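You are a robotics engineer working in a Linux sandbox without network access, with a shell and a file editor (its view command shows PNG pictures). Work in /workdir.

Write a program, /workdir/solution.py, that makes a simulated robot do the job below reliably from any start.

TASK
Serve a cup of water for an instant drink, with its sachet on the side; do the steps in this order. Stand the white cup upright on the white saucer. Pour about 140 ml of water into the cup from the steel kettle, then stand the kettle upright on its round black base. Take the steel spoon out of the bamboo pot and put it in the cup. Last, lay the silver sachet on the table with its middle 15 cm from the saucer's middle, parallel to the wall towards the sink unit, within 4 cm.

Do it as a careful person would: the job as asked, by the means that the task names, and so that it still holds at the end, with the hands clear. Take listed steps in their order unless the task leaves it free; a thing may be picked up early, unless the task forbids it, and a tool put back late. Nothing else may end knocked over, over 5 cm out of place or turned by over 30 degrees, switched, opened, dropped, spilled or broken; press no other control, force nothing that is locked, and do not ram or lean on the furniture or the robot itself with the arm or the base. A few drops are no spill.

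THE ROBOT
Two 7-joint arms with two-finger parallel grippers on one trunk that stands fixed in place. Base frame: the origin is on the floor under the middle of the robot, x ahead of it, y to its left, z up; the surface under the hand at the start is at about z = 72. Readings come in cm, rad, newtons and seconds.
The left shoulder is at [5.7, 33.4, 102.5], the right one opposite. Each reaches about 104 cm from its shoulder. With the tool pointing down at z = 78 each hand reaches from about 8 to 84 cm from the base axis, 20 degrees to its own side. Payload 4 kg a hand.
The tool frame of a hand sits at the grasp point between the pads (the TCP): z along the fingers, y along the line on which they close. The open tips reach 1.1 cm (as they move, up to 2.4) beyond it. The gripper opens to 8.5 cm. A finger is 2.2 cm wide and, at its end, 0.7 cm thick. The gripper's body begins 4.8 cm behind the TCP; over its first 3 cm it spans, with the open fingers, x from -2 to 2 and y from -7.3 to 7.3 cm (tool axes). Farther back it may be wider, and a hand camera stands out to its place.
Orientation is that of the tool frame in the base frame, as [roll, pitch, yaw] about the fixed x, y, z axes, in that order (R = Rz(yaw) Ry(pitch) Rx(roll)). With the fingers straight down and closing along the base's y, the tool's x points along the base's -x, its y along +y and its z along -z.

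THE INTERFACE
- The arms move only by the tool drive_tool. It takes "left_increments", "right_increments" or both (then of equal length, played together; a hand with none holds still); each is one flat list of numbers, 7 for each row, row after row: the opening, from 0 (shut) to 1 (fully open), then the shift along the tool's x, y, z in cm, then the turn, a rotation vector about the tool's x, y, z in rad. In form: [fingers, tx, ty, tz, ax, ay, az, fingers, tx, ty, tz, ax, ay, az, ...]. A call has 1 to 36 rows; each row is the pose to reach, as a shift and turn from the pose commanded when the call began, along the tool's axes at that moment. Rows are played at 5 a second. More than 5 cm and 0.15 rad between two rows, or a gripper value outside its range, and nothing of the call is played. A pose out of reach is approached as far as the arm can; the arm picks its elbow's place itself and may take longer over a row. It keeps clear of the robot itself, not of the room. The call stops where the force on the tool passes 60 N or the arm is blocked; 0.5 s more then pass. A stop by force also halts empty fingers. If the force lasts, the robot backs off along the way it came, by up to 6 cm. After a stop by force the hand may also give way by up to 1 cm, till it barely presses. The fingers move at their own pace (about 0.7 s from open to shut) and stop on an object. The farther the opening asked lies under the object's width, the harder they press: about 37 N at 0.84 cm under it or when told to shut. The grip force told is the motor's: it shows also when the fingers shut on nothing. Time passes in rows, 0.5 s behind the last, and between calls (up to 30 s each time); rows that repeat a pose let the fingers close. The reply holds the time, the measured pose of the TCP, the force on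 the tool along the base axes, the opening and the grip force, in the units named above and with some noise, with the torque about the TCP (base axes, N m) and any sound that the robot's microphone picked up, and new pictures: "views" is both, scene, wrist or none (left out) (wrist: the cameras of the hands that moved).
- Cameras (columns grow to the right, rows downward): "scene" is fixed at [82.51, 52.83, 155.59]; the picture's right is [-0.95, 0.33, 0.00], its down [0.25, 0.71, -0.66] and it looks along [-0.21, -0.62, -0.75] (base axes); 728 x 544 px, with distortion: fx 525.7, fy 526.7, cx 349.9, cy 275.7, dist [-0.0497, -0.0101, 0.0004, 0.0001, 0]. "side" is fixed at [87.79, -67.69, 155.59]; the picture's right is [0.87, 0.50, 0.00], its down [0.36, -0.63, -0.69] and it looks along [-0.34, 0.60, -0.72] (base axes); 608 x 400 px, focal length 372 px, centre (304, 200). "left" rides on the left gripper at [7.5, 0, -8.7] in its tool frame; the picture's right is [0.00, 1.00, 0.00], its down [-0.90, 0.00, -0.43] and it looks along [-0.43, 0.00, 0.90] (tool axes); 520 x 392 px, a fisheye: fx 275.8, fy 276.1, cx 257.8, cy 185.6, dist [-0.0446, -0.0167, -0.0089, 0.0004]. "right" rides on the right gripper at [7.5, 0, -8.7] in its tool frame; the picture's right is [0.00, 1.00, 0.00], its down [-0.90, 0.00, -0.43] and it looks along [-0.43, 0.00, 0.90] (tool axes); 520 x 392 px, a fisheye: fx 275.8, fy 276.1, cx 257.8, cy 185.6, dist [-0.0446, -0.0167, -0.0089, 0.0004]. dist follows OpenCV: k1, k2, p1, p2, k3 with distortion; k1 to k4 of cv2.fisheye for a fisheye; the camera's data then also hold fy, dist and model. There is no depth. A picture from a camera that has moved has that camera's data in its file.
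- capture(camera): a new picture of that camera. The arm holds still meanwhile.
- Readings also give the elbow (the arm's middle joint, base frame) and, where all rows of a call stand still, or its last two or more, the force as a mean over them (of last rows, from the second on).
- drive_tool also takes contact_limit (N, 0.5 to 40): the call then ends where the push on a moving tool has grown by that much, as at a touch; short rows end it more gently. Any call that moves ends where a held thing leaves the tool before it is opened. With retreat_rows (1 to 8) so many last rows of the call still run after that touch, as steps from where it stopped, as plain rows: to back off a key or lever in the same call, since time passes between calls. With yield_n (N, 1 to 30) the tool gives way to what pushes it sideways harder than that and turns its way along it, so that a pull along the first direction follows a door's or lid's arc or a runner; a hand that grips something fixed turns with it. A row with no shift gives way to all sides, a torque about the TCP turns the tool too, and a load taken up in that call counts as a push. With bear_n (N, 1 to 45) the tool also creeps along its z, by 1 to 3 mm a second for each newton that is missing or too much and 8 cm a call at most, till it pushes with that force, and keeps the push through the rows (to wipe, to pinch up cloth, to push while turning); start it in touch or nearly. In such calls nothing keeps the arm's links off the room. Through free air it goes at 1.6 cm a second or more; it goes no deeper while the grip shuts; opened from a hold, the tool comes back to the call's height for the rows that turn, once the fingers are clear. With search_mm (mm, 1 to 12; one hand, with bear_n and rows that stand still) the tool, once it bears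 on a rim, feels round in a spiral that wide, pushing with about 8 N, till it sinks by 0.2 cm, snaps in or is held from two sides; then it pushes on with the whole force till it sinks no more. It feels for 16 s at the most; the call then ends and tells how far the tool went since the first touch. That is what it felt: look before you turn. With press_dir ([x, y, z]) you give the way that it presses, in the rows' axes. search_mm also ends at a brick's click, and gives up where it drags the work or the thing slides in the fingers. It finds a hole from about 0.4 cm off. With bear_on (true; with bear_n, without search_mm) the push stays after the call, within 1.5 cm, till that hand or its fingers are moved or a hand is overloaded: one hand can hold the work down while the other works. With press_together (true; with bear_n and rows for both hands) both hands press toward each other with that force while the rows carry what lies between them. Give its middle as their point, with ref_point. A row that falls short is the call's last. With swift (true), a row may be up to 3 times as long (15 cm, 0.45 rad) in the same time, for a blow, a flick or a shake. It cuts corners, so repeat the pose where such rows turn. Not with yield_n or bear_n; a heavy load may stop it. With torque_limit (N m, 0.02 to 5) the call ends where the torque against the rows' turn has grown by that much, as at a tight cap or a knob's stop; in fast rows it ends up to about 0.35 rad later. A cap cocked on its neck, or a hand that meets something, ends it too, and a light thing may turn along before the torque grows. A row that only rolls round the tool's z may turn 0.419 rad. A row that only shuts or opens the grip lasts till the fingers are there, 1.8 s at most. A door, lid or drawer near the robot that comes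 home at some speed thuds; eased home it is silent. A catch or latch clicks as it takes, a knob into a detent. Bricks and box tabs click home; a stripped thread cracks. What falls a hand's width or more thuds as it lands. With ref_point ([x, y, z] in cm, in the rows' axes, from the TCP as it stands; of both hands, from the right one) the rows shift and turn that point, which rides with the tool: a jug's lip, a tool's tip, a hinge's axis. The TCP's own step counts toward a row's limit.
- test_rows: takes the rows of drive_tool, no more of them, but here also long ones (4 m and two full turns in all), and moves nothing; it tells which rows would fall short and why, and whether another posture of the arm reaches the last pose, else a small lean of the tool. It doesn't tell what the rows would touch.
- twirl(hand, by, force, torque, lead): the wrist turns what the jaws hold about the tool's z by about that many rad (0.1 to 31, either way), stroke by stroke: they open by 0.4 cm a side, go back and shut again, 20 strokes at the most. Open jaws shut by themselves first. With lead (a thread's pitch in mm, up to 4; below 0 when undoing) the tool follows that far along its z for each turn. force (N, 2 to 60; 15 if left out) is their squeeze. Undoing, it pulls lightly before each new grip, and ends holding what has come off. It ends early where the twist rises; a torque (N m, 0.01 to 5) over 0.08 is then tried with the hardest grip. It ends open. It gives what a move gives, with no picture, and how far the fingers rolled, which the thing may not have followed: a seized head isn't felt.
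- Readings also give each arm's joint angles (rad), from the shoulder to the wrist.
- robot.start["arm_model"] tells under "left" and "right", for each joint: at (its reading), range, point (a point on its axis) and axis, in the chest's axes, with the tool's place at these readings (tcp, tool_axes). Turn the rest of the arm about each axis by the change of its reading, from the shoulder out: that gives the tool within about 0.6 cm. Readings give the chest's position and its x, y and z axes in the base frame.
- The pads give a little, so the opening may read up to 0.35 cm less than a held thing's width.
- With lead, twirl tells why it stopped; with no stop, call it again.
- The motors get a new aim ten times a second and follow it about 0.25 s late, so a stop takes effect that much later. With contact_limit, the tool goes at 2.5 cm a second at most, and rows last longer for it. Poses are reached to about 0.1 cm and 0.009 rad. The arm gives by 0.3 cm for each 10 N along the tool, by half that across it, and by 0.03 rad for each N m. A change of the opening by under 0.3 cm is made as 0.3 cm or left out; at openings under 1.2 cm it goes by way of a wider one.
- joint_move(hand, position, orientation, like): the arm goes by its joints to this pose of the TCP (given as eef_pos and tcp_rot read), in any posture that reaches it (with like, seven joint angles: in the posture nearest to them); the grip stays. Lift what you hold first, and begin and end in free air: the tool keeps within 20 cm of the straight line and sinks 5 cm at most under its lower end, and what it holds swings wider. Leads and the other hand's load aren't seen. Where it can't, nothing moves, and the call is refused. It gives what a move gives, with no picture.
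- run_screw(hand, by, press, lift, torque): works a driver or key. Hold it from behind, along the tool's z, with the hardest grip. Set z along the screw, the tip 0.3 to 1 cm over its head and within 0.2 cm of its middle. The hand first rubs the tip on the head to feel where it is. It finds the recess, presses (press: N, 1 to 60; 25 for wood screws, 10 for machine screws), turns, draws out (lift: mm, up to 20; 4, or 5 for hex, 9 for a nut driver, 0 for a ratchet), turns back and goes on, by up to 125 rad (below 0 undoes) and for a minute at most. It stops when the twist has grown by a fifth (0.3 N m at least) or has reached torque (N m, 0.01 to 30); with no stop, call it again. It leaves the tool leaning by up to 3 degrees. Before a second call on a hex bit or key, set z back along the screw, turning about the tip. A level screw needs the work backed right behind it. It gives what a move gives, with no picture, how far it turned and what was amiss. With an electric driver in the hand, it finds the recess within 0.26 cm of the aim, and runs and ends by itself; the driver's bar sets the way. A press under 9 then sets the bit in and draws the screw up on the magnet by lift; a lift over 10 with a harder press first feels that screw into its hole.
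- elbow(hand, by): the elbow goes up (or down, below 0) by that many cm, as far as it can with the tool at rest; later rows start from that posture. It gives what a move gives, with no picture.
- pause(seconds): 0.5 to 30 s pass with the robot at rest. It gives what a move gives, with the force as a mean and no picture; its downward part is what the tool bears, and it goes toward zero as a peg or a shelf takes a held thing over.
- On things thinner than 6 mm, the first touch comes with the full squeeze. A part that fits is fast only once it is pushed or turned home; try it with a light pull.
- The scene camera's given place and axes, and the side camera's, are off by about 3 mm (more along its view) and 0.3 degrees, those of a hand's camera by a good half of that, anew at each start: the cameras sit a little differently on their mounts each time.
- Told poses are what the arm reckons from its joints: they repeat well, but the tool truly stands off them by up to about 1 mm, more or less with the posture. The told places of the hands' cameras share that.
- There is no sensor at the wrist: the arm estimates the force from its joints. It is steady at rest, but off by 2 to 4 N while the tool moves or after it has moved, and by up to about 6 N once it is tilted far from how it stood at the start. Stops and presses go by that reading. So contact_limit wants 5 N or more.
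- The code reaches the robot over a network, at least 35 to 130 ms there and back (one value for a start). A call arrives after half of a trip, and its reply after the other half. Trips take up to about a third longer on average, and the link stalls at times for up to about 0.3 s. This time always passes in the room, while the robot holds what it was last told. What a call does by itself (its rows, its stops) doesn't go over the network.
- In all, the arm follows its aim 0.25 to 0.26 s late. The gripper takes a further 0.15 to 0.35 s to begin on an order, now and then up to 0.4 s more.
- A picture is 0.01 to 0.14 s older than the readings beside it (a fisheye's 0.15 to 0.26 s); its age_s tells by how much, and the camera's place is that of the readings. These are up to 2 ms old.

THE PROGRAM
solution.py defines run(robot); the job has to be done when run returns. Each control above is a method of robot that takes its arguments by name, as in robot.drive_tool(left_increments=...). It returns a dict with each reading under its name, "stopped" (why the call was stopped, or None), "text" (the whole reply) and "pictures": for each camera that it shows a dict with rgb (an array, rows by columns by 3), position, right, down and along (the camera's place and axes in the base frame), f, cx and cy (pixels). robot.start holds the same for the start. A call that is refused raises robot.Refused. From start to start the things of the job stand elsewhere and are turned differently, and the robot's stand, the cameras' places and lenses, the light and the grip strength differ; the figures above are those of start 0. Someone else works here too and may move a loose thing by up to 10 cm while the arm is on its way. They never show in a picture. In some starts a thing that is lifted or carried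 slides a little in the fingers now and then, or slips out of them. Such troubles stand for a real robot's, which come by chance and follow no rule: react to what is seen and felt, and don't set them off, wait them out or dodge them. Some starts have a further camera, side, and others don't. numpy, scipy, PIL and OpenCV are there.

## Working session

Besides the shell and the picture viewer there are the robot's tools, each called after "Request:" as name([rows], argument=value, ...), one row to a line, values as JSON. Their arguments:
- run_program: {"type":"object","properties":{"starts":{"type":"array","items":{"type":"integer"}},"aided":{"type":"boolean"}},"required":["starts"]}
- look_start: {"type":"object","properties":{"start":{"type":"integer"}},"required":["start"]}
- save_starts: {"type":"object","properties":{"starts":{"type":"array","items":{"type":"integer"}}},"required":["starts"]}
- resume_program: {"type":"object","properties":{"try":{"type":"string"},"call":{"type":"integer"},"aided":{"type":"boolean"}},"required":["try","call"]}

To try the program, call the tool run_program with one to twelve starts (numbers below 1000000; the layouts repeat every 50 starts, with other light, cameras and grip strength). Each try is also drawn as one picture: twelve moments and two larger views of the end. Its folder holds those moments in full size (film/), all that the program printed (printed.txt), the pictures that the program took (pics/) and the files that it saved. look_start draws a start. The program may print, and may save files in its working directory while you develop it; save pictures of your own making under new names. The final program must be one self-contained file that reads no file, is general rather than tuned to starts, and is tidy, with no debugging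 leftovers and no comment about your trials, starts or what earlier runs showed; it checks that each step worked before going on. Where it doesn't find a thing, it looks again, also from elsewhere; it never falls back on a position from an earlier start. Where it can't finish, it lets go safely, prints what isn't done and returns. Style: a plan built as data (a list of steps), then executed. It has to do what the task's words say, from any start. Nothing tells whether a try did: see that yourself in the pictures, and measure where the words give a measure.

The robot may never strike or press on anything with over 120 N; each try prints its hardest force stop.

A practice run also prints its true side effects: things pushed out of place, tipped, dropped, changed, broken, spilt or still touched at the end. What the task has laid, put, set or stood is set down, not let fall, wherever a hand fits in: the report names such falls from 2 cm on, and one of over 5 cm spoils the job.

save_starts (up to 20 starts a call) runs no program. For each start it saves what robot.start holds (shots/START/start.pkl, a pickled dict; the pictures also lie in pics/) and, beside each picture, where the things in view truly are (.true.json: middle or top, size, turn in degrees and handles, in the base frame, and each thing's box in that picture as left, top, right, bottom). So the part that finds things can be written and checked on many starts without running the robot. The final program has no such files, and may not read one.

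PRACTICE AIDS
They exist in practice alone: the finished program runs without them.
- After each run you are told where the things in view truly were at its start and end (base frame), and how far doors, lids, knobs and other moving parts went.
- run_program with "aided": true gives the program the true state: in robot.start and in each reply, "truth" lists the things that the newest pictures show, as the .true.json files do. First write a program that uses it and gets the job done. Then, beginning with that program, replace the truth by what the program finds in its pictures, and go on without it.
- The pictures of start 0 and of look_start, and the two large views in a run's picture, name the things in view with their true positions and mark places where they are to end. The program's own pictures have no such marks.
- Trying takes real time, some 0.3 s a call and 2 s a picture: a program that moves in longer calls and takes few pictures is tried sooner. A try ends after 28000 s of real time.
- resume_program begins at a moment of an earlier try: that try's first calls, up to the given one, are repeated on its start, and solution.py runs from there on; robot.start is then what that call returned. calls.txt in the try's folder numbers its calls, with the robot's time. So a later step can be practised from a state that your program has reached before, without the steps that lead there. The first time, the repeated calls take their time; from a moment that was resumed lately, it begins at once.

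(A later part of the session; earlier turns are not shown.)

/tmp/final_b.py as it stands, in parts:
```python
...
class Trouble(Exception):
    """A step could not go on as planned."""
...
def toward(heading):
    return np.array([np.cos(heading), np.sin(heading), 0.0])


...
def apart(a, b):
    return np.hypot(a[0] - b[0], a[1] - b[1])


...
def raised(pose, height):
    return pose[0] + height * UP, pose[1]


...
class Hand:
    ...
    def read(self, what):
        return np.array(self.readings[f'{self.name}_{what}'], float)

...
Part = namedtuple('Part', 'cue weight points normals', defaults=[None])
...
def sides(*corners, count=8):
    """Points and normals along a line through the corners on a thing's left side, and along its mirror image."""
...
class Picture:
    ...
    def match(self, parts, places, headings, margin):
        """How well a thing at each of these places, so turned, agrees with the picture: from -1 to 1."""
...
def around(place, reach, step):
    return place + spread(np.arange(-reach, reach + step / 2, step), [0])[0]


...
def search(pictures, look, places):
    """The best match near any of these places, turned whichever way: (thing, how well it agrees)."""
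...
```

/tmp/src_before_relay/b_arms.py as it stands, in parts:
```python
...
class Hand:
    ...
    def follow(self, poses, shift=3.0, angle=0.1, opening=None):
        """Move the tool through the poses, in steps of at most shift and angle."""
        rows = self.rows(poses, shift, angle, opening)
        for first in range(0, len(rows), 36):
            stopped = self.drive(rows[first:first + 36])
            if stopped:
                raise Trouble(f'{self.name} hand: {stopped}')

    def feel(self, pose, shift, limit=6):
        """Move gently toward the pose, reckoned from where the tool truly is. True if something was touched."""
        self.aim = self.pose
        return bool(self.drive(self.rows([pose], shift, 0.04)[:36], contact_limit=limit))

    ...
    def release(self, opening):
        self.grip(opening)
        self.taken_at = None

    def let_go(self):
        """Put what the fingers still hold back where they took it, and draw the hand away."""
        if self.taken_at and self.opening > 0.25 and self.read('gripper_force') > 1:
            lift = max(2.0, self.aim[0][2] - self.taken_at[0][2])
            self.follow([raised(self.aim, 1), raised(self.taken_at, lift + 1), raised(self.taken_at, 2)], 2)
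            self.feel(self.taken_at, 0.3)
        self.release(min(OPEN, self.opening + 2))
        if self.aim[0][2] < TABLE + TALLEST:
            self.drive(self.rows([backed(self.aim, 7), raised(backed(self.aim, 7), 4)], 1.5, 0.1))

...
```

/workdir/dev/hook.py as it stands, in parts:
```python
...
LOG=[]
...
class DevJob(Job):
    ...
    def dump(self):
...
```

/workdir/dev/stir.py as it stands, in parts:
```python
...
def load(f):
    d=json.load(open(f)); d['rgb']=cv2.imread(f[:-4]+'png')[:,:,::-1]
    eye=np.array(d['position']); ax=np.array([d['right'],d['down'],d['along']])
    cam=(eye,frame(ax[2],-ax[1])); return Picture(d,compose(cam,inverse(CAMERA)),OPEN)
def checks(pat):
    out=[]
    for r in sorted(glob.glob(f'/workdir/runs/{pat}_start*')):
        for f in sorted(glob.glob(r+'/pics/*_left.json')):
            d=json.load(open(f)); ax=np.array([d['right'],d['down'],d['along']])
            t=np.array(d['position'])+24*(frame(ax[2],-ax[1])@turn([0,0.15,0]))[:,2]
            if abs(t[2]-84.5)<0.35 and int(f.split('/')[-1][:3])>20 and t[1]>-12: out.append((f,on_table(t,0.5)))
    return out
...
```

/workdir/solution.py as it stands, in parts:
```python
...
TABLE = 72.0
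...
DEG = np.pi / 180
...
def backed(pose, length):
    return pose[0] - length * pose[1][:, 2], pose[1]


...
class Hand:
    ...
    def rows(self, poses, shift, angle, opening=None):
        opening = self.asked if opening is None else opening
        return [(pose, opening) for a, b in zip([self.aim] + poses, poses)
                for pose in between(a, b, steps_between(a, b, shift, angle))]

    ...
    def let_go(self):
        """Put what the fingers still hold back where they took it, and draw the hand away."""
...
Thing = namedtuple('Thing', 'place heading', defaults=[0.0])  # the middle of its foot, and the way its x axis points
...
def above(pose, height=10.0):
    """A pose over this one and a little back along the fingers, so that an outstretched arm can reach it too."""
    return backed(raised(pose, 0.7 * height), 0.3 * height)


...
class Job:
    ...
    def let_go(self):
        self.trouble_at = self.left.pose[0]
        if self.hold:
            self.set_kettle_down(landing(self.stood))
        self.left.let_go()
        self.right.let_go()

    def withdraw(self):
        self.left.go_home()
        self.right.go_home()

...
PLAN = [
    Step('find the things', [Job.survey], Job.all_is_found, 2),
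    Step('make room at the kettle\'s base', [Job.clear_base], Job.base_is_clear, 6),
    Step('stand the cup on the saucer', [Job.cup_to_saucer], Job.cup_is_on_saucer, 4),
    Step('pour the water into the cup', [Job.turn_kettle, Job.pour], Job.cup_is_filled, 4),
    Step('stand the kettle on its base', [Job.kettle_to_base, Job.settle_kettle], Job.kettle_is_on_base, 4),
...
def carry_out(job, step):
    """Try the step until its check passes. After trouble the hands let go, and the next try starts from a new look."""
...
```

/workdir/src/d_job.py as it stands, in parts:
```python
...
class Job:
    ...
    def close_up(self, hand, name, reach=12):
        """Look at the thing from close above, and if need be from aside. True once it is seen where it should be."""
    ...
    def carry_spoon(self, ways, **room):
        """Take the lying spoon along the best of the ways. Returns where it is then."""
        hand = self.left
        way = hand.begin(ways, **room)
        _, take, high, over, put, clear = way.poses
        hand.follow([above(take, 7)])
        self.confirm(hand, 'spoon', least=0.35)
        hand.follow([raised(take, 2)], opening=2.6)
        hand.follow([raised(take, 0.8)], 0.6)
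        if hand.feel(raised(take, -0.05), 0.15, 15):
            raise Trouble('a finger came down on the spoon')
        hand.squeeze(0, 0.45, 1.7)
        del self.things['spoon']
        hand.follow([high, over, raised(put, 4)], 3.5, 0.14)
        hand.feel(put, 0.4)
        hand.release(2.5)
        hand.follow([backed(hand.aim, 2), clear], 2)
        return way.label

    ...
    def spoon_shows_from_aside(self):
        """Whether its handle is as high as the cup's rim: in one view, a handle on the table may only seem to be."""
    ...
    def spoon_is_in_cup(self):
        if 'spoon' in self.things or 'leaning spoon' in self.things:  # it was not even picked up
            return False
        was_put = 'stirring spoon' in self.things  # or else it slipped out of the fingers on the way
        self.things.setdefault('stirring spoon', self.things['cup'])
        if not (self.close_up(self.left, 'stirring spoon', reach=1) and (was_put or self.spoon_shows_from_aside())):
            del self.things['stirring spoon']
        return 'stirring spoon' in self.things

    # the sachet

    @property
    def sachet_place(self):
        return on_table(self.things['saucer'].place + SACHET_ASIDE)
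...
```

View /tmp/v.png

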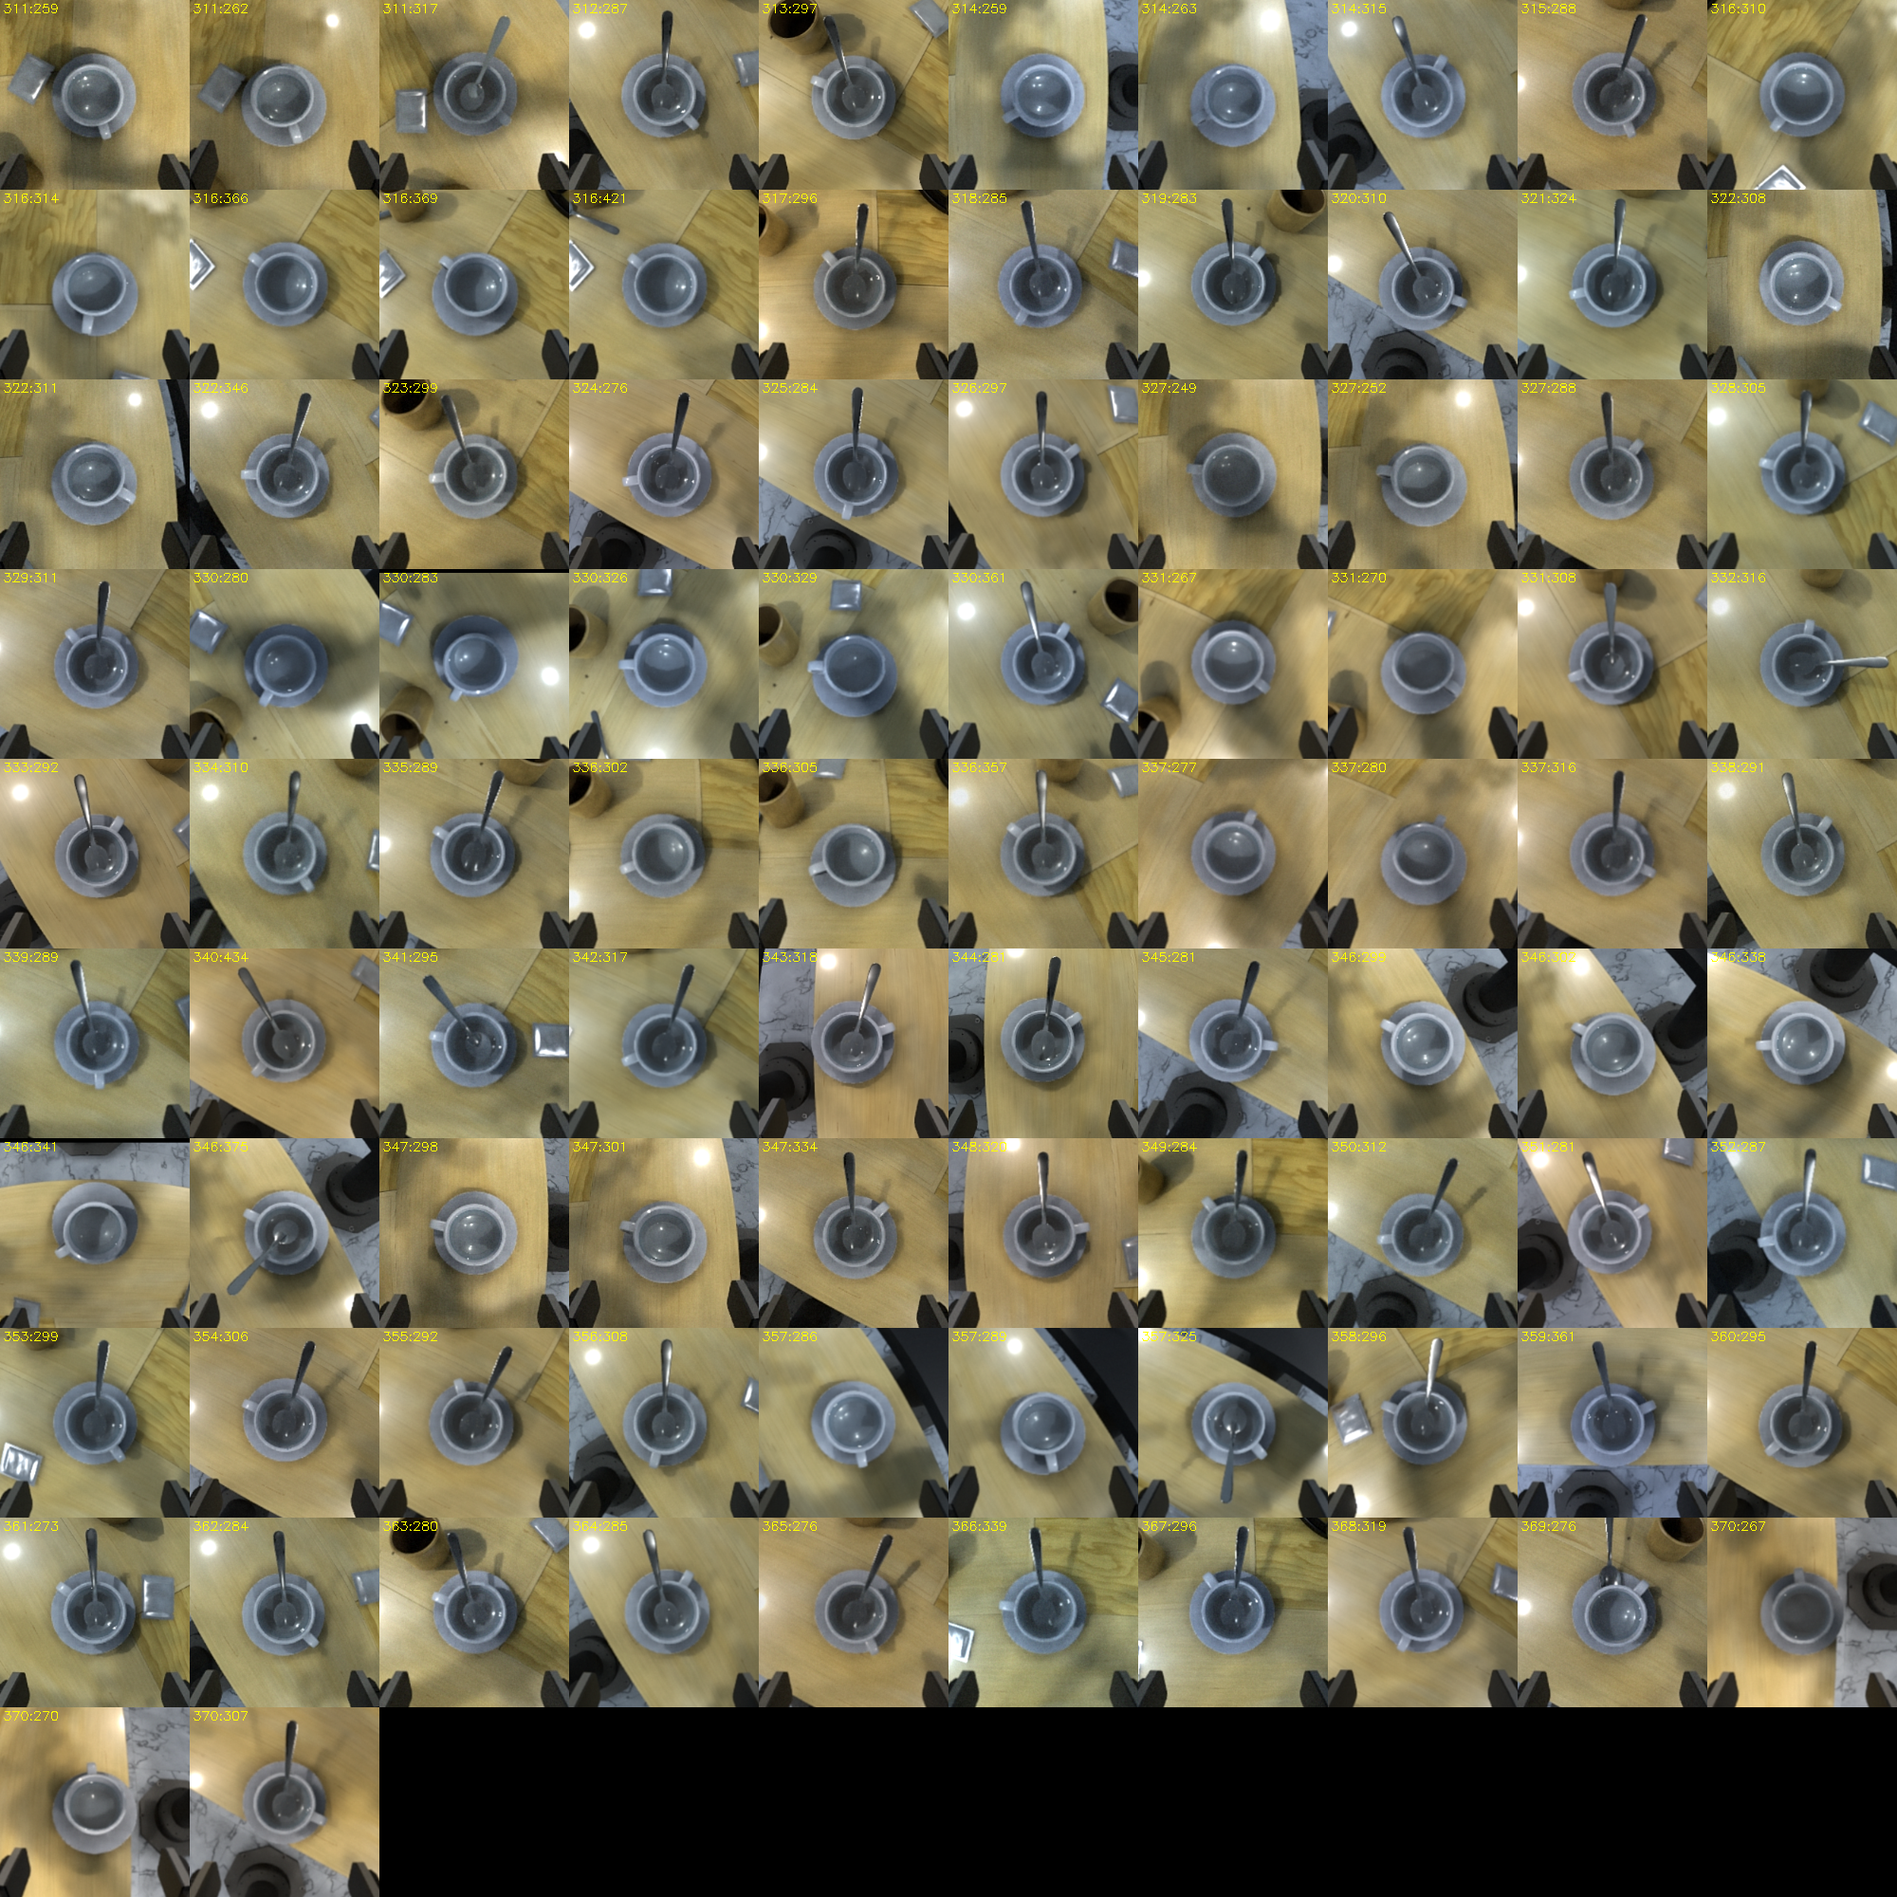

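```bash
cd /workdir; export OMP_NUM_THREADS=1; cat > /tmp/st.py <<'E'
import sys; sys.argv=sys.argv[:1]
exec(open('/workdir/dev/stir.py').read())
C=[c for a in ('040','044','049','050','051','052') for c in checks(a)]
res=[]
for f,cup in C:
    p=load(f); rim,s=search([p],'rim',around(cup,2,0.25))
    th,sc=search([p],'stirring spoon',around(cup,1,0.5))
    if sc<0.4: continue
    # profile of outline score along the handle line, from cup axis
    u=toward(th.heading); base=th.place-u*((th.place-cup)@u)
    prof=[]
    for r in np.arange(10,17,0.5):
        h=11.1+(r-11.6)*0.675
        prof.append(p.match([Part('grey',1,*sides([r-0.25,0.7,h-0.17],[r+0.25,0.7,h+0.17],count=2))],base[None],np.array([th.heading]),0.6)[0])
    print(f.split('start')[1].split('/')[0],'sc %.2f off %.1f along %.1f'%(sc,apart(th.place,cup),(th.place-cup)@u),' '.join('%d'%max(0,min(9,10*x)) for x in prof))
E
python3 /tmp/st.py
```

```text
201 sc 1.00 off 0.9 along -0.9 9 9 9 4 0 0 0 0 0 0 0 1 0 0
202 sc 1.00 off 1.1 along -1.1 9 9 9 0 0 0 0 0 0 0 0 0 0 0
203 sc 0.50 off 1.8 along 1.8 5 5 5 5 5 5 5 3 0 0 0 0 0 1
203 sc 0.41 off 3.1 along 3.0 0 0 1 5 5 5 5 4 1 0 0 0 0 0
203 sc 1.00 off 1.4 along -1.4 9 9 9 6 0 0 0 0 0 1 0 0 0 0
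204 sc 1.00 off 1.3 along -1.3 9 9 9 0 0 0 0 0 0 1 0 0 0 0
205 sc 1.00 off 0.9 along -0.9 9 9 9 2 0 0 0 0 0 0 0 2 0 0
207 sc 1.00 off 0.6 along -0.6 9 9 9 5 0 0 0 0 0 0 0 0 0 0
209 sc 1.00 off 0.8 along -0.8 9 9 9 5 0 0 0 0 0 1 0 0 0 0
210 sc 1.00 off 0.9 along -0.9 9 9 9 0 0 0 0 0 0 0 0 0 0 0
311 sc 0.50 off 1.8 along -1.0 5 4 0 0 0 0 0 0 0 0 0 0 0 0
311 sc 0.49 off 1.8 along -1.8 1 0 0 0 0 0 0 0 0 0 0 0 0 0
311 sc 1.00 off 1.3 along -1.3 9 9 9 5 0 0 0 0 0 0 0 1 0 0
312 sc 1.00 off 0.7 along -0.7 9 9 9 2 0 0 0 0 0 0 0 0 0 0
313 sc 0.95 off 2.1 along -2.0 8 8 9 3 0 0 0 0 0 0 1 0 0 0
314 sc 1.00 off 1.1 along -1.1 9 9 9 1 0 0 0 0 0 0 1 0 0 0
315 sc 1.00 off 0.6 along -0.6 9 9 9 6 0 0 0 0 0 0 0 0 0 0
316 sc 0.68 off 2.8 along 1.9 7 7 7 8 8 5 3 0 0 0 0 0 3 3
317 sc 1.00 off 1.2 along -1.2 9 9 5 0 0 0 0 0 0 0 0 0 0 0
318 sc 0.97 off 0.6 along -0.3 9 9 9 7 0 0 0 0 0 1 0 0 0 0
319 sc 1.00 off 0.4 along -0.3 9 9 9 8 0 0 0 0 1 0 0 0 0 0
320 sc 1.00 off 1.3 along -1.3 9 9 5 0 0 0 0 0 0 0 0 0 2 0
321 sc 1.00 off 0.4 along -0.4 9 9 9 9 0 0 0 0 0 0 0 0 0 0
322 sc 1.00 off 1.1 along -1.1 9 9 9 3 0 0 0 0 0 0 0 0 0 0
323 sc 0.92 off 2.0 along -2.0 7 7 7 7 4 1 0 0 0 0 0 1 0 0
324 sc 1.00 off 1.0 along -1.0 9 9 9 2 0 0 0 0 0 0 0 0 0 0
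325 sc 1.00 off 0.6 along -0.5 9 9 9 9 0 0 0 0 0 0 0 0 0 0
326 sc 1.00 off 0.9 along -0.9 9 9 9 0 0 0 0 0 0 0 0 0 0 0
327 sc 1.00 off 1.0 along -1.0 9 9 8 0 0 0 0 0 0 0 0 0 0 0
328 sc 1.00 off 0.8 along -0.7 9 9 9 2 0 0 0 0 0 0 0 0 0 0
329 sc 1.00 off 0.8 along -0.8 9 9 9 0 0 0 0 0 1 0 0 0 0 0
330 sc 0.51 off 2.3 along 2.1 5 5 5 5 5 4 4 4 0 0 0 0 0 0
330 sc 0.49 off 3.5 along 2.8 0 5 4 3 1 0 0 0 0 0 0 0 0 0
330 sc 0.49 off 2.3 along 2.1 5 5 5 5 4 2 3 4 0 0 0 0 0 0
330 sc 0.53 off 1.5 along -0.2 5 5 5 1 0 0 0 0 0 0 0 0 0 1
330 sc 1.00 off 0.6 along -0.6 9 9 9 4 0 0 0 0 0 1 0 0 0 0
331 sc 1.00 off 1.6 along -1.5 9 9 7 0 0 0 0 0 0 0 0 0 0 0
332 sc 1.00 off 1.1 along -1.1 9 9 9 1 0 0 0 0 0 0 0 0 0 0
333 sc 1.00 off 1.4 along -1.4 9 9 5 0 0 0 0 0 0 1 0 0 0 0
334 sc 1.00 off 1.1 along -1.1 9 9 9 0 0 0 0 0 0 0 0 0 0 0
335 sc 1.00 off 0.4 along -0.4 9 9 9 8 0 0 0 0 0 0 0 0 0 0
336 sc 1.00 off 1.0 along -1.0 9 9 9 1 0 0 0 0 0 0 0 0 0 0
337 sc 1.00 off 1.0 along -1.0 9 9 9 0 0 0 0 0 1 0 0 0 0 0
338 sc 1.00 off 1.0 along -1.0 9 9 9 0 0 0 0 0 0 1 0 0 0 0
339 sc 0.99 off 1.4 along -1.4 9 9 9 8 0 0 0 0 0 0 0 0 0 0
340 sc 1.00 off 0.3 along -0.3 9 9 9 9 0 0 0 0 0 0 0 0 0 2
341 sc 0.98 off 1.8 along -1.7 9 9 9 2 0 0 0 0 0 0 0 0 0 0
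342 sc 1.00 off 1.2 along -1.2 9 9 9 0 0 0 0 0 0 0 1 0 0 0
343 sc 1.00 off 1.0 along -1.0 9 9 9 0 0 0 0 0 0 0 1 0 0 0
344 sc 1.00 off 0.2 along -0.0 9 9 9 9 2 0 0 0 0 0 0 0 0 0
345 sc 1.00 off 0.7 along -0.7 9 9 9 5 0 0 0 0 0 0 0 0 0 0
346 sc 1.00 off 1.6 along -1.6 9 9 3 0 2 1 0 0 0 0 0 0 0 0
347 sc 1.00 off 1.1 along -1.1 9 9 6 0 0 0 0 0 0 0 0 0 0 0
348 sc 1.00 off 1.5 along -1.5 9 9 5 0 0 0 0 0 0 0 0 0 0 0
349 sc 1.00 off 1.5 along -1.5 9 9 9 0 0 0 0 0 1 0 0 0 0 0
350 sc 1.00 off 1.3 along -1.3 9 9 4 0 0 0 0 0 0 0 0 2 0 0
351 sc 1.00 off 1.0 along -1.0 9 9 9 5 0 0 0 0 0 0 1 0 0 0
352 sc 0.99 off 0.7 along -0.6 9 9 9 4 0 0 0 0 0 0 0 0 0 0
353 sc 1.00 off 1.3 along -1.3 9 9 9 2 0 0 0 0 0 0 0 0 0 0
354 sc 1.00 off 0.7 along -0.7 9 9 9 5 0 0 0 0 0 0 1 0 0 0
355 sc 1.00 off 1.2 along -1.1 9 9 9 0 0 0 0 0 0 0 0 0 1 0
356 sc 1.00 off 1.0 along -1.0 9 9 9 2 0 0 0 0 0 0 0 0 0 0
357 sc 1.00 off 1.5 along -1.5 9 9 0 0 0 0 0 0 0 0 0 0 0 0
358 sc 1.00 off 0.6 along -0.6 9 9 9 8 0 0 0 0 0 1 0 0 0 0
359 sc 1.00 off 1.0 along -1.0 9 9 9 0 0 0 0 0 0 1 0 0 0 0
360 sc 1.00 off 1.0 along -0.9 9 9 7 0 0 0 0 0 0 0 0 0 0 0
361 sc 1.00 off 0.9 along -0.9 9 9 9 5 0 0 0 0 0 0 0 0 0 0
362 sc 1.00 off 0.9 along -0.9 9 9 8 0 0 0 0 0 1 0 0 0 0 0
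363 sc 0.90 off 1.6 along -1.3 7 7 7 5 0 0 0 0 0 0 0 0 0 0
364 sc 1.00 off 0.9 along -0.8 9 9 9 3 0 0 0 0 0 1 0 0 0 0
365 sc 1.00 off 0.6 along -0.6 9 9 9 4 0 0 0 0 0 0 0 2 0 0
366 sc 1.00 off 0.9 along -0.9 9 9 9 5 0 0 0 0 0 0 0 0 0 0
367 sc 1.00 off 0.6 along -0.6 9 9 9 9 0 0 0 0 1 0 0 0 0 0
368 sc 0.99 off 0.3 along -0.1 9 9 9 9 0 0 0 0 0 0 0 0 0 0
369 sc 0.98 off 2.9 along 2.7 8 9 9 9 9 9 9 9 5 0 0 0 0 0
370 sc 1.00 off 1.1 along -1.1 9 9 5 0 0 0 0 0 1 0 0 0 0 0
```

```bash
cd /workdir; export OMP_NUM_THREADS=1; rm -rf /tmp/src_b; cp -r src /tmp/src_b; cat dev/ed.py; python3 - <<'E'
exec(open('/workdir/dev/ed.py').read())
def rep(f,a,b):
    s=open(f).read(); assert s.count(a)==1,a; open(f,'w').write(s.replace(a,b))
J='/workdir/src/d_job.py'; A='/workdir/src/b_arms.py'
rep(J,"""        hand.follow([high, over, raised(put, 4)], 3.5, 0.14)
        hand.feel(put, 0.4)
        hand.release(2.5)
""","""        hand.follow([high, over], 3.5, 0.14)
        if hand.feel(put, 0.5) and hand.aim[0][2] > put[0][2] + 1.5:  # a bowl that hangs so low may miss the cup
            hand.follow([raised(over, 5), raised(high, 5)])
            raise Trouble('the spoon has slid in the fingers')
        hand.release(2.5)
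""")
rep(J,"""        self.things.setdefault('stirring spoon', self.things['cup'])
        if not (self.close_up(self.left, 'stirring spoon', reach=1) and (was_put or self.spoon_shows_from_aside())):
            del self.things['stirring spoon']
        return 'stirring spoon' in self.things
""","""        self.things.setdefault('stirring spoon', self.things['cup'])
        if self.close_up(self.left, 'stirring spoon', reach=1):
            place, heading = self.things['stirring spoon']
            too_far_out = (place - self.things['cup'].place) @ toward(heading) > 0.8
            if (was_put and not too_far_out) or self.spoon_shows_from_aside():
                return True
        del self.things['stirring spoon']
        return False
""")
rep(A,"""            self.follow([raised(self.aim, 1), raised(self.taken_at, lift + 1), raised(self.taken_at, 2)], 2)
            self.feel(self.taken_at, 0.3)
""","""            self.follow([raised(self.aim, 1), raised(self.taken_at, lift + 1)], 2)
            self.feel(raised(self.taken_at, 2), 0.8, 20)  # firmly enough to right a thing that has turned
            self.feel(self.taken_at, 0.3)
""")
E
python3 dev/lint.py; cat dev/lint.py | head -30
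```

```text
import re
def sub(path, pairs):
    s=open(path).read()
    for a,b in pairs:
        assert s.count(a)==1,(path,s.count(a),a)
        s=s.replace(a,b)
    open(path,'w').write(s)
def cut(path,a,b,new):
    s=open(path).read(); i=s.index(a); j=s.index(b,i) if b else len(s); open(path,'w').write(s[:i]+new+s[j:])
once: ['run']
1456 lines
import ast,re,sys,glob
s=''.join(open(f).read() for f in sorted(glob.glob('/workdir/src/[a-d]*.py'))); t=ast.parse(s)
names=set()
for n in ast.walk(t):
    if isinstance(n,(ast.FunctionDef,ast.ClassDef)): names.add(n.name)
    if isinstance(n,ast.Name) and isinstance(n.ctx,ast.Store): names.add(n.id)
    if isinstance(n,ast.Attribute) and isinstance(n.ctx,ast.Store): names.add(n.attr)
print('once:',[n for n in sorted(names) if len(re.findall(r'\b'+n+r'\b',s))<2])
for f in ast.walk(t):
    if isinstance(f,ast.FunctionDef):
        st={n.id for n in ast.walk(f) if isinstance(n,ast.Name) and isinstance(n.ctx,ast.Store)}|{a.arg for a in f.args.args}
        ld={n.id for n in ast.walk(f) if isinstance(n,ast.Name) and isinstance(n.ctx,ast.Load)}
        if st-ld-{'_','self'}: print(f.name,st-ld-{'_','self'})
for f in sorted(glob.glob('/workdir/src/[a-d]*.py')):
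    for i,l in enumerate(open(f),1):
        if len(l)>121: print(f[13:],i,len(l)-1,l.rstrip())
print(len(s.splitlines()),'lines')
```

```bash
cd /workdir; head -30 dev/e21.py; cat > dev/e30.py <<'E'
np.set_printoptions(precision=2,suppress=True,linewidth=200)
def setup(robot):
    job=DevJob(robot); R=job.room; R.edge,R.wall,R.floor=37.0,104.0,TABLE
    T=lambda x,y,z,h=0:Thing(np.array([x,y,z],float),h*DEG)
    job.things.update(cup=T(57.5,16.5,72.5,-12),saucer=T(57.6,16.9,72),kettle=T(91.2,-30.2,73.6,148),base=T(91.1,-29.9,72),pot=T(75,15,72),sachet=T(77,-7.5,72,-142),mug=T(88,-52,72))
    return job
def finish(job):
    st=PLAN[5]; st=st._replace(actions=[getattr(DevJob,a.__name__) for a in st.actions],check=getattr(DevJob,st.check.__name__))
    ok=st.check(job); print('check',ok)
    if not ok: print('step',carry_out(job,st._replace(tries=3)))
    job.withdraw(); pickle.dump(LOG,open('log.pkl','wb'))
def run(robot):
    job=setup(robot); hand=job.left; hand.asked=0; take=hand.taken_at=hand.pose
    put=np.array([62.03,20.04,82.26]),Rotation.from_euler('xyz',[-3.135,-0.611,0.623]).as_matrix()
    high,over=raised(take,7),raised(put,9); print(take[0],[len(hand.rows([raised(take,l),over,raised(put,4)],3.5,0.14)) for l in (7,15)])
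    try:
        hand.follow([high, over], 3.5, 0.14)
        if hand.feel(put, 0.5) and hand.aim[0][2] > put[0][2] + 1.5:
            print('early by',hand.aim[0][2]-put[0][2]); robot.capture(camera='scene')
            hand.follow([raised(over, 5), raised(high, 5)]); robot.capture(camera='scene')
            raise Trouble('the spoon has slid in the fingers')
        hand.release(2.5); hand.follow([backed(hand.aim,2),above(put)],2); job.things['stirring spoon']=job.things['cup']
    except Trouble as e:
        print('T',e); job.let_go(); robot.capture(camera='scene')
    finish(job)
E
cat src/[a-d]*.py dev/hook.py dev/e30.py > solution.py
```

```text
np.set_printoptions(precision=2,suppress=True,linewidth=200)
def run(robot):
    job=Job(robot); h=job.right; job.hold=handle_hold(); h.aim=lift_path(Thing(np.array(K0[:2]+[72.]),K0[2]*DEG))[-1]
    base=on_table(BASE,BASE_TOP)
    def show(tag):
        T=truth(robot.capture(camera='scene')); k=true_kettle(T)
        if k is None: T.update(truth(robot.capture(camera='left'))); k=true_kettle(T)
        if k is None: print(tag,'?'); return
        b=T.get('kettle base',{}); b=(np.array(b.get('centre',b.get('top',[0,0,0])))[:2]-BASE,b.get('yaw'))
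        print(tag,'foot',k[0]-base,'lean',k[1][:2,2]/DEG,'h%.0f'%(heading_of(k[1][:,0])/DEG),'base',*b,'tcp',h.pose[0]-h.aim[0],h.read('force'))
    way=landing(Thing(base+S*toward(SIDE*DEG),H*DEG),0,0); P=way.poses
    job.bear(h.rows([P[0]],2.5,0.06)); job.bear(h.rows([P[3]],1,0.03)); show('down')
    job.bear(h.rows([P[8]],0.7,0.03)); show('seated')
    job.bear(h.rows(P[9:11],1,0.04)); h.follow([P[11]]); show('out')
    job.hold=None; job.room.floor=TABLE; job.room.wall=110; job.things['kettle']=way.label
    def at(s): return compose(pose_of(Thing(base,SIDE*DEG)),pinch([7.13+0.47+s,0,1.9],LEAN*DEG,1,OPEN,0))
    h.begin([Way(0,[raised(at(S+5),5),at(S+2),at(0)])],taken='kettle')
    h.follow([at(S+2)],1.5)
    for s in list(np.arange(S+1,0.9,-1))+[0.5,0,-0.5]:
        h.follow([at(s)],0.3); show('push %.1f'%s)
    h.follow([at(3)],1); show('end')
```

Request:
resume_program(try="052_start369", call=234, aided=true)

```text
start 369: the program ran to its end; ended at 458 s after 53 calls; force stops 0; side effects: none; picture: runs/054_start369/film.png
truly, at the start (base frame, cm): cup middle [63.2, 36.0, 75.0], turned -9.0 degrees; saucer middle [57.6, 16.9, 72.9], turned -90.0 degrees; electric kettle middle [57.7, -35.0, 82.9], turned -169.0 degrees; kettle base top [91.1, -29.9, 73.6], turned -138.0 degrees; spoon middle [73.7, 16.1, 79.9], turned 142.0 degrees; drink sachet middle [96.4, -10.6, 72.5], turned -142.0 degrees; pale worktable top top [72.7, -14.0, 72.0], turned -90.0 degrees; kettle switch middle [50.7, -36.5, 93.7], turned to 0.0 degrees (shut 0.0, open 14.0); kettle lid middle [61.1, -34.4, 92.6], turned to -0.0 degrees (shut 0.0, open 78.0); bamboo pot middle [75.0, 15.0, 77.0], turned -90.0 degrees
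truly, at the end (base frame, cm): cup middle [58.6, 16.2, 75.5], turned -11.0 degrees; saucer middle [57.6, 16.9, 72.9], turned -90.0 degrees; electric kettle middle [88.3, -28.4, 84.5], turned 148.0 degrees; kettle base top [91.1, -29.9, 73.6], turned -138.0 degrees; spoon middle [61.0, 18.5, 78.1], turned -152.0 degrees; drink sachet middle [76.6, -7.1, 72.5], turned -142.0 degrees; pale worktable top top [72.7, -14.0, 72.0], turned -90.0 degrees
truly, parts that move: kettle switch turns from 0 (shut) to 14 (open) degrees: 0 at the start, 0 to 0 on the way, 0 at the end; kettle lid turns from 0 (shut) to 78 (open) degrees: -0 at the start, -0 to -0 on the way, -0 at the end; kitchen scale tare button slides from 0 (shut) to 2 (open) mm: -0 at the start, -0 to -0 on the way, -0 at the end
[67.55 32.84 74.46] [15, 18]
early by 2.3900000000000006
T the spoon has slid in the fingers
check False
  see#7 spoon off 2.1 sc 0.89 err 0.1 1
step True
```

```bash
cd /workdir; export OMP_NUM_THREADS=1; cut -c1-190 runs/054_start369/trace.txt | head -14; python3 - <<'E'
import cv2,glob,numpy as np
fs=sorted(glob.glob('/workdir/runs/054_start369/pics/*scene.png'))+[sorted(glob.glob('/workdir/runs/054_start369/film/*'))[-1]]
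ims=[np.clip(cv2.imread(f)[200:540,200:600]*1.5,0,255).astype(np.uint8) for f in fs]
cv2.imwrite('/tmp/v.png',np.hstack(ims))
E
```

```text
382.8  l drive p[62.12, 20.05, 90.94] F[-0.9, 1.2, -0.7] M[-0.39, -0.21, 0.15] g1.11/44 
386.4  l drive p[62.14, 20.14, 84.65] F[0.1, 0.6, 1.2] M[-0.11, -0.2, 0.21] g1.08/44  | stopped in row 15 (left hand): the force on the tool changed by as much as was asked; the commanded po
391.1  l drive p[67.47, 32.72, 86.46] F[-2.3, -1.2, 1.2] M[0.31, -0.4, -0.01] g1.08/44 
392.1  l drive p[67.41, 32.8, 87.47] F[-0.5, 0.6, -2.2] M[-0.06, -0.24, 0.01] g1.08/44 
397.9  l drive p[67.6, 32.82, 76.48] F[-1.6, 1.7, -0.2] M[-0.08, -0.31, 0.21] g1.08/44 
399.8  l drive p[67.45, 32.76, 75.02] F[-1.0, 1.4, 2.3] M[-0.23, -0.19, -0.03] g1.08/44  | stopped in row 7 (left hand): the force on the tool changed by as much as was asked; the commanded 
401.0  l drive p[67.45, 32.76, 75.01] F[-1.0, 1.6, 1.5] M[-0.22, -0.16, -0.02] g3.12/0 
403.9  l drive p[67.56, 32.87, 85.93] F[-1.4, -0.3, -0.2] M[0.1, -0.26, -0.07] g3.12/0 
404.7  r drive p[42.89, -49.11, 103.73] F[-0.5, 0.1, 3.5] M[-0.12, 0.09, -0.03] g8.49/0 
407.0  l drive p[57.52, 21.34, 97.98] F[-0.6, 0.9, 0.1] M[-0.15, -0.11, 0.04] g8.52/0 
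407.7  l drive p[57.55, 21.33, 97.94] F[-0.6, 0.8, 0.2] M[-0.14, -0.1, 0.04] g8.52/0 
407.7  l captu p[57.55, 21.33, 97.94] F[-0.6, 0.8, 0.2] M[-0.14, -0.1, 0.04] g8.52/0 taken
409.1  l drive p[57.55, 25.62, 95.57] F[0.2, 0.1, 0.7] M[0.1, -0.05, 0.07] g8.52/0 
409.9  l drive p[57.61, 25.68, 95.5] F[0.8, 0.0, 0.6] M[0.1, -0.05, 0.1] g8.52/0 Traceback (most recent call last):
  File "<stdin>", line 4, in <module>
    return _nx.concatenate(arrs, 1, dtype=dtype, casting=casting)
           ~~~~~~~~~~~~~~~^^^^^^^^^^^^^^^^^^^^^^^^^^^^^^^^^^^^^^^
ValueError: all the input array dimensions except for the concatenation axis must match exactly, but along dimension 0, the array at index 0 has size 340 and the array at index 3 has size 200
```

View /tmp/v.png

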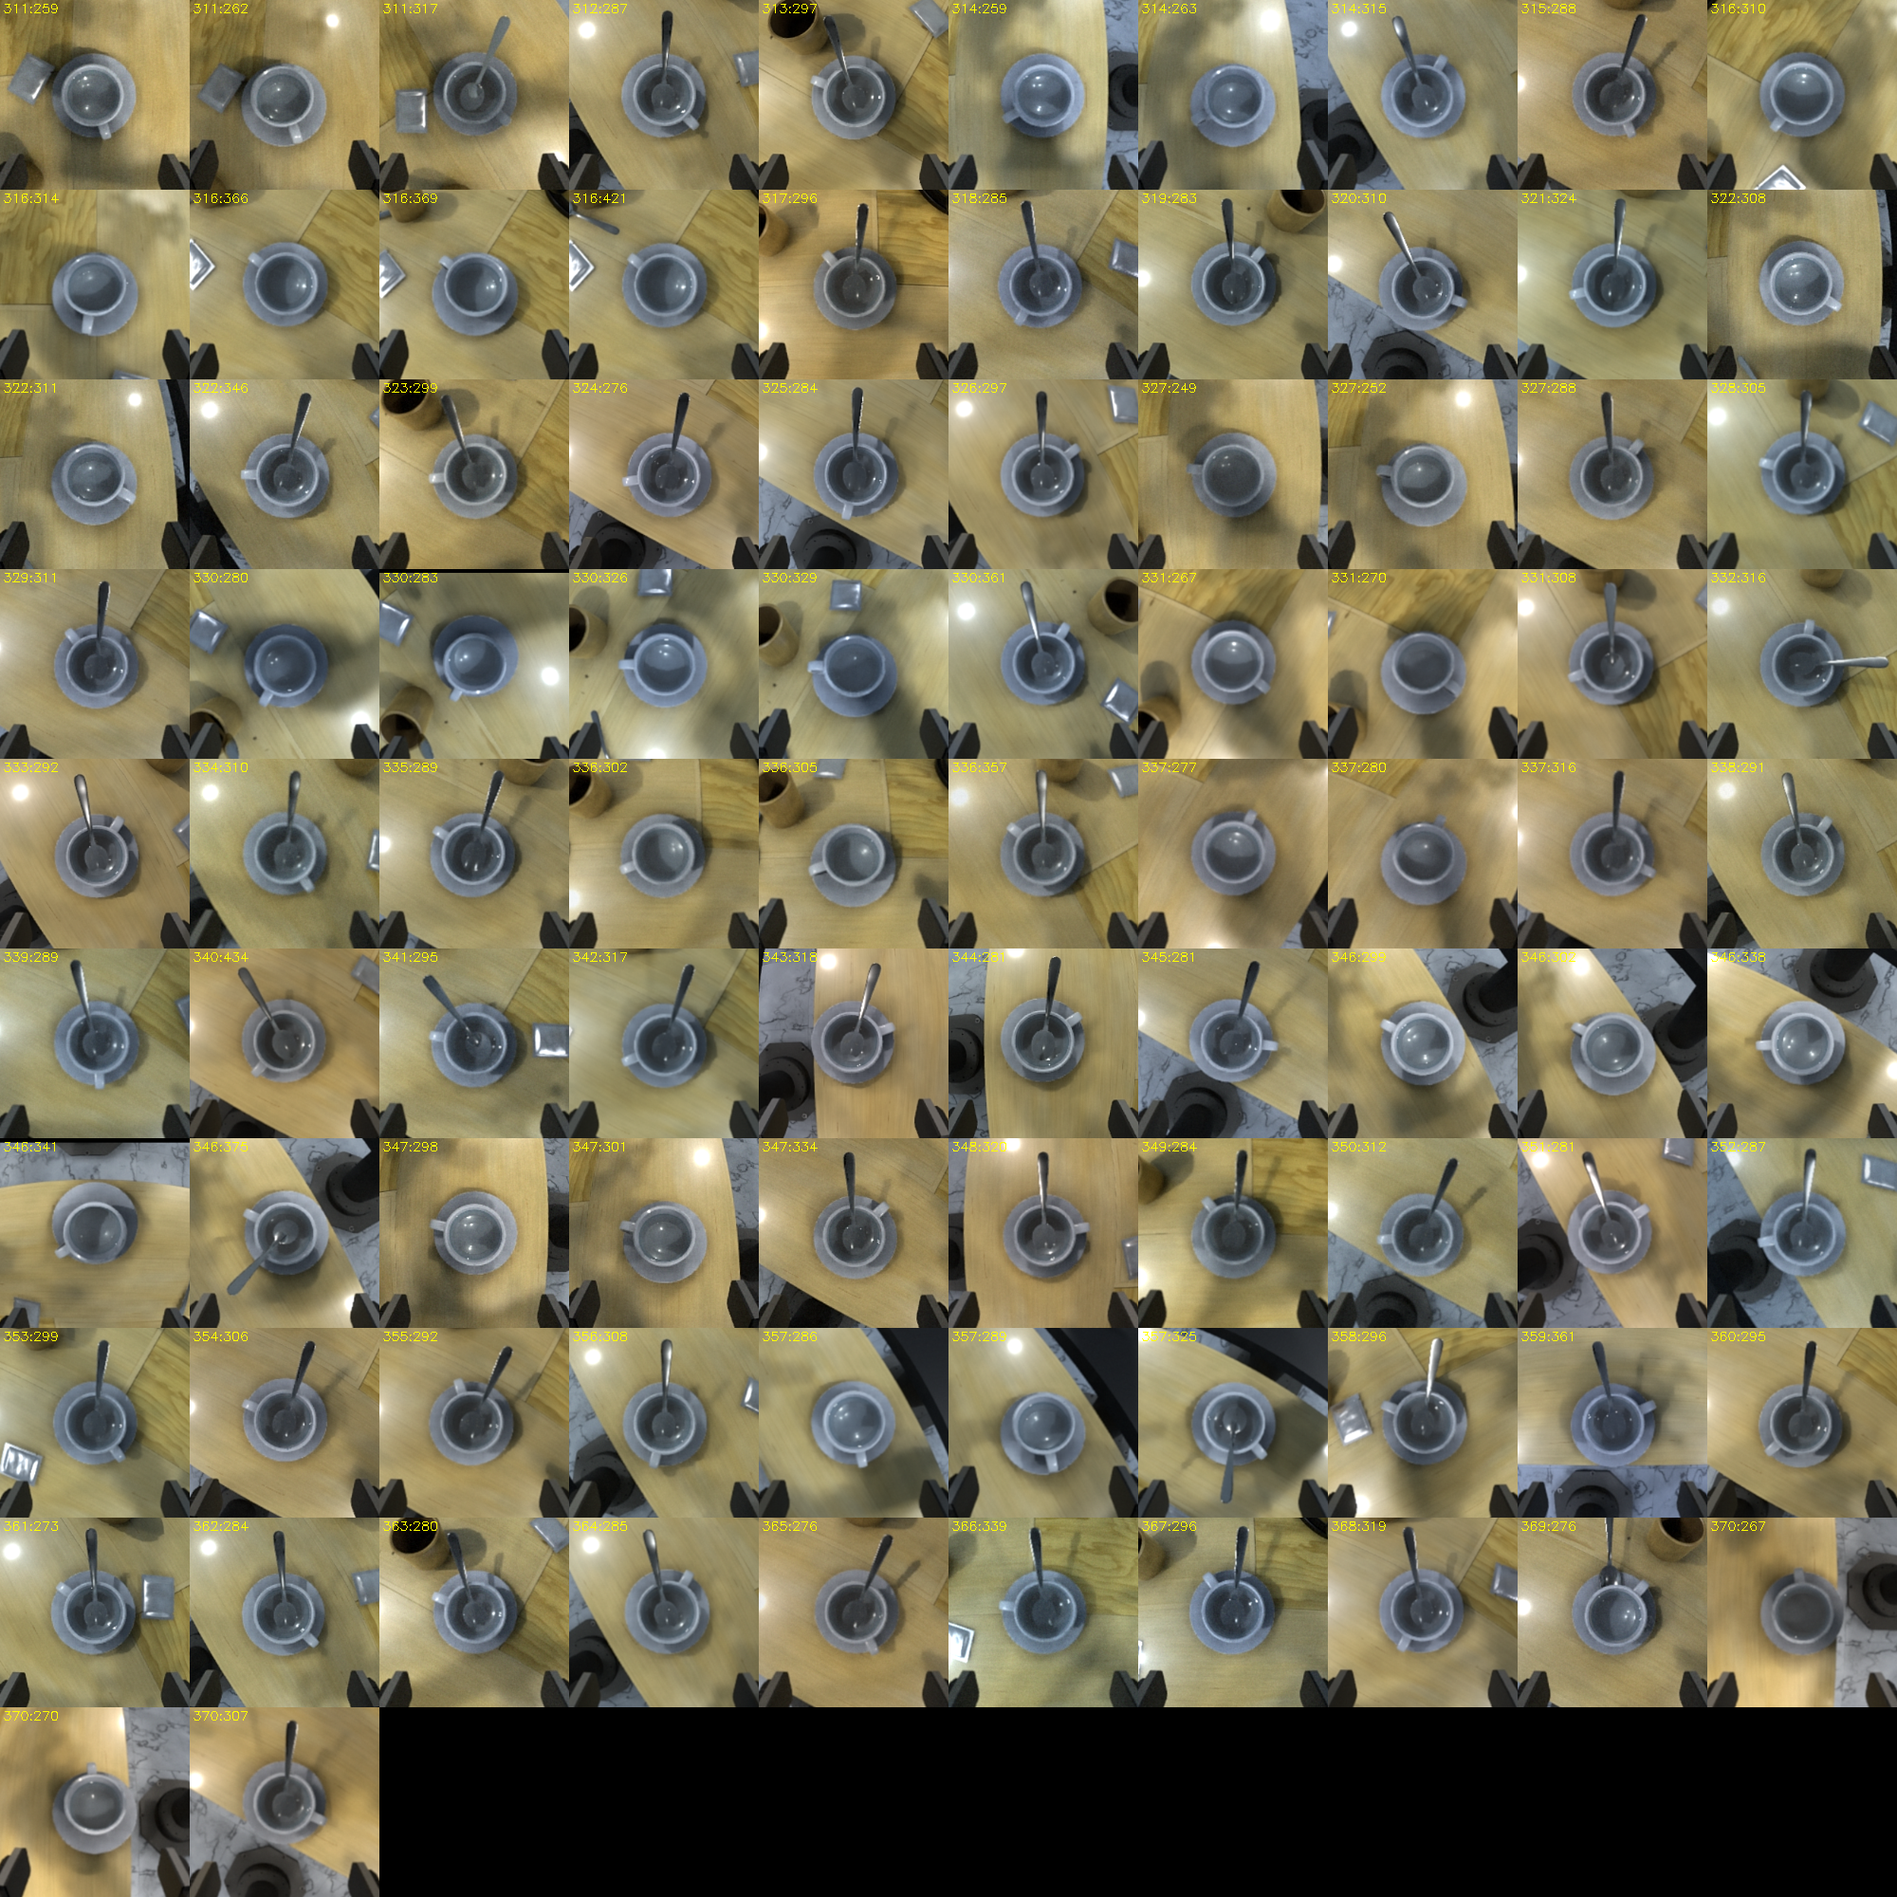

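```bash
cd /workdir; cat > dev/e31.py <<'E'
def run(robot):
    job=setup(robot); job.left.asked=2.5; job.things['stirring spoon']=Thing(job.things['cup'].place,30*DEG)
    finish(job)
E
cat src/[a-d]*.py dev/hook.py dev/e30.py dev/e31.py > solution.py
```

```text
(no output)
```

Request:
resume_program(try="052_start369", call=238, aided=true)

```text
start 369: the program ran to its end; ended at 401 s after 9 calls; force stops 0; side effects: none; picture: runs/055_start369/film.png
truly, at the start (base frame, cm): cup middle [63.2, 36.0, 75.0], turned -9.0 degrees; saucer middle [57.6, 16.9, 72.9], turned -90.0 degrees; electric kettle middle [57.7, -35.0, 82.9], turned -169.0 degrees; kettle base top [91.1, -29.9, 73.6], turned -138.0 degrees; spoon middle [73.7, 16.1, 79.9], turned 142.0 degrees; drink sachet middle [96.4, -10.6, 72.5], turned -142.0 degrees; pale worktable top top [72.7, -14.0, 72.0], turned -90.0 degrees; kettle switch middle [50.7, -36.5, 93.7], turned to 0.0 degrees (shut 0.0, open 14.0); kettle lid middle [61.1, -34.4, 92.6], turned to -0.0 degrees (shut 0.0, open 78.0); bamboo pot middle [75.0, 15.0, 77.0], turned -90.0 degrees
truly, at the end (base frame, cm): cup middle [58.6, 16.2, 75.5], turned -12.0 degrees; saucer middle [57.6, 16.9, 72.9], turned -90.0 degrees; electric kettle middle [88.3, -28.4, 84.5], turned 148.0 degrees; kettle base top [91.1, -29.9, 73.6], turned -138.0 degrees; spoon middle [66.5, 22.7, 76.2], turned -152.0 degrees; drink sachet middle [76.6, -7.1, 72.5], turned -142.0 degrees; pale worktable top top [72.7, -14.0, 72.0], turned -90.0 degrees
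truly, parts that move: kettle switch turns from 0 (shut) to 14 (open) degrees: 0 at the start, 0 to 0 on the way, 0 at the end; kettle lid turns from 0 (shut) to 78 (open) degrees: -0 at the start, -0 to -0 on the way, -0 at the end
  see#0 stirring spoon off 2.7 sc 0.96 err -1.0 0
  aside#2 True [1.]
check True
```

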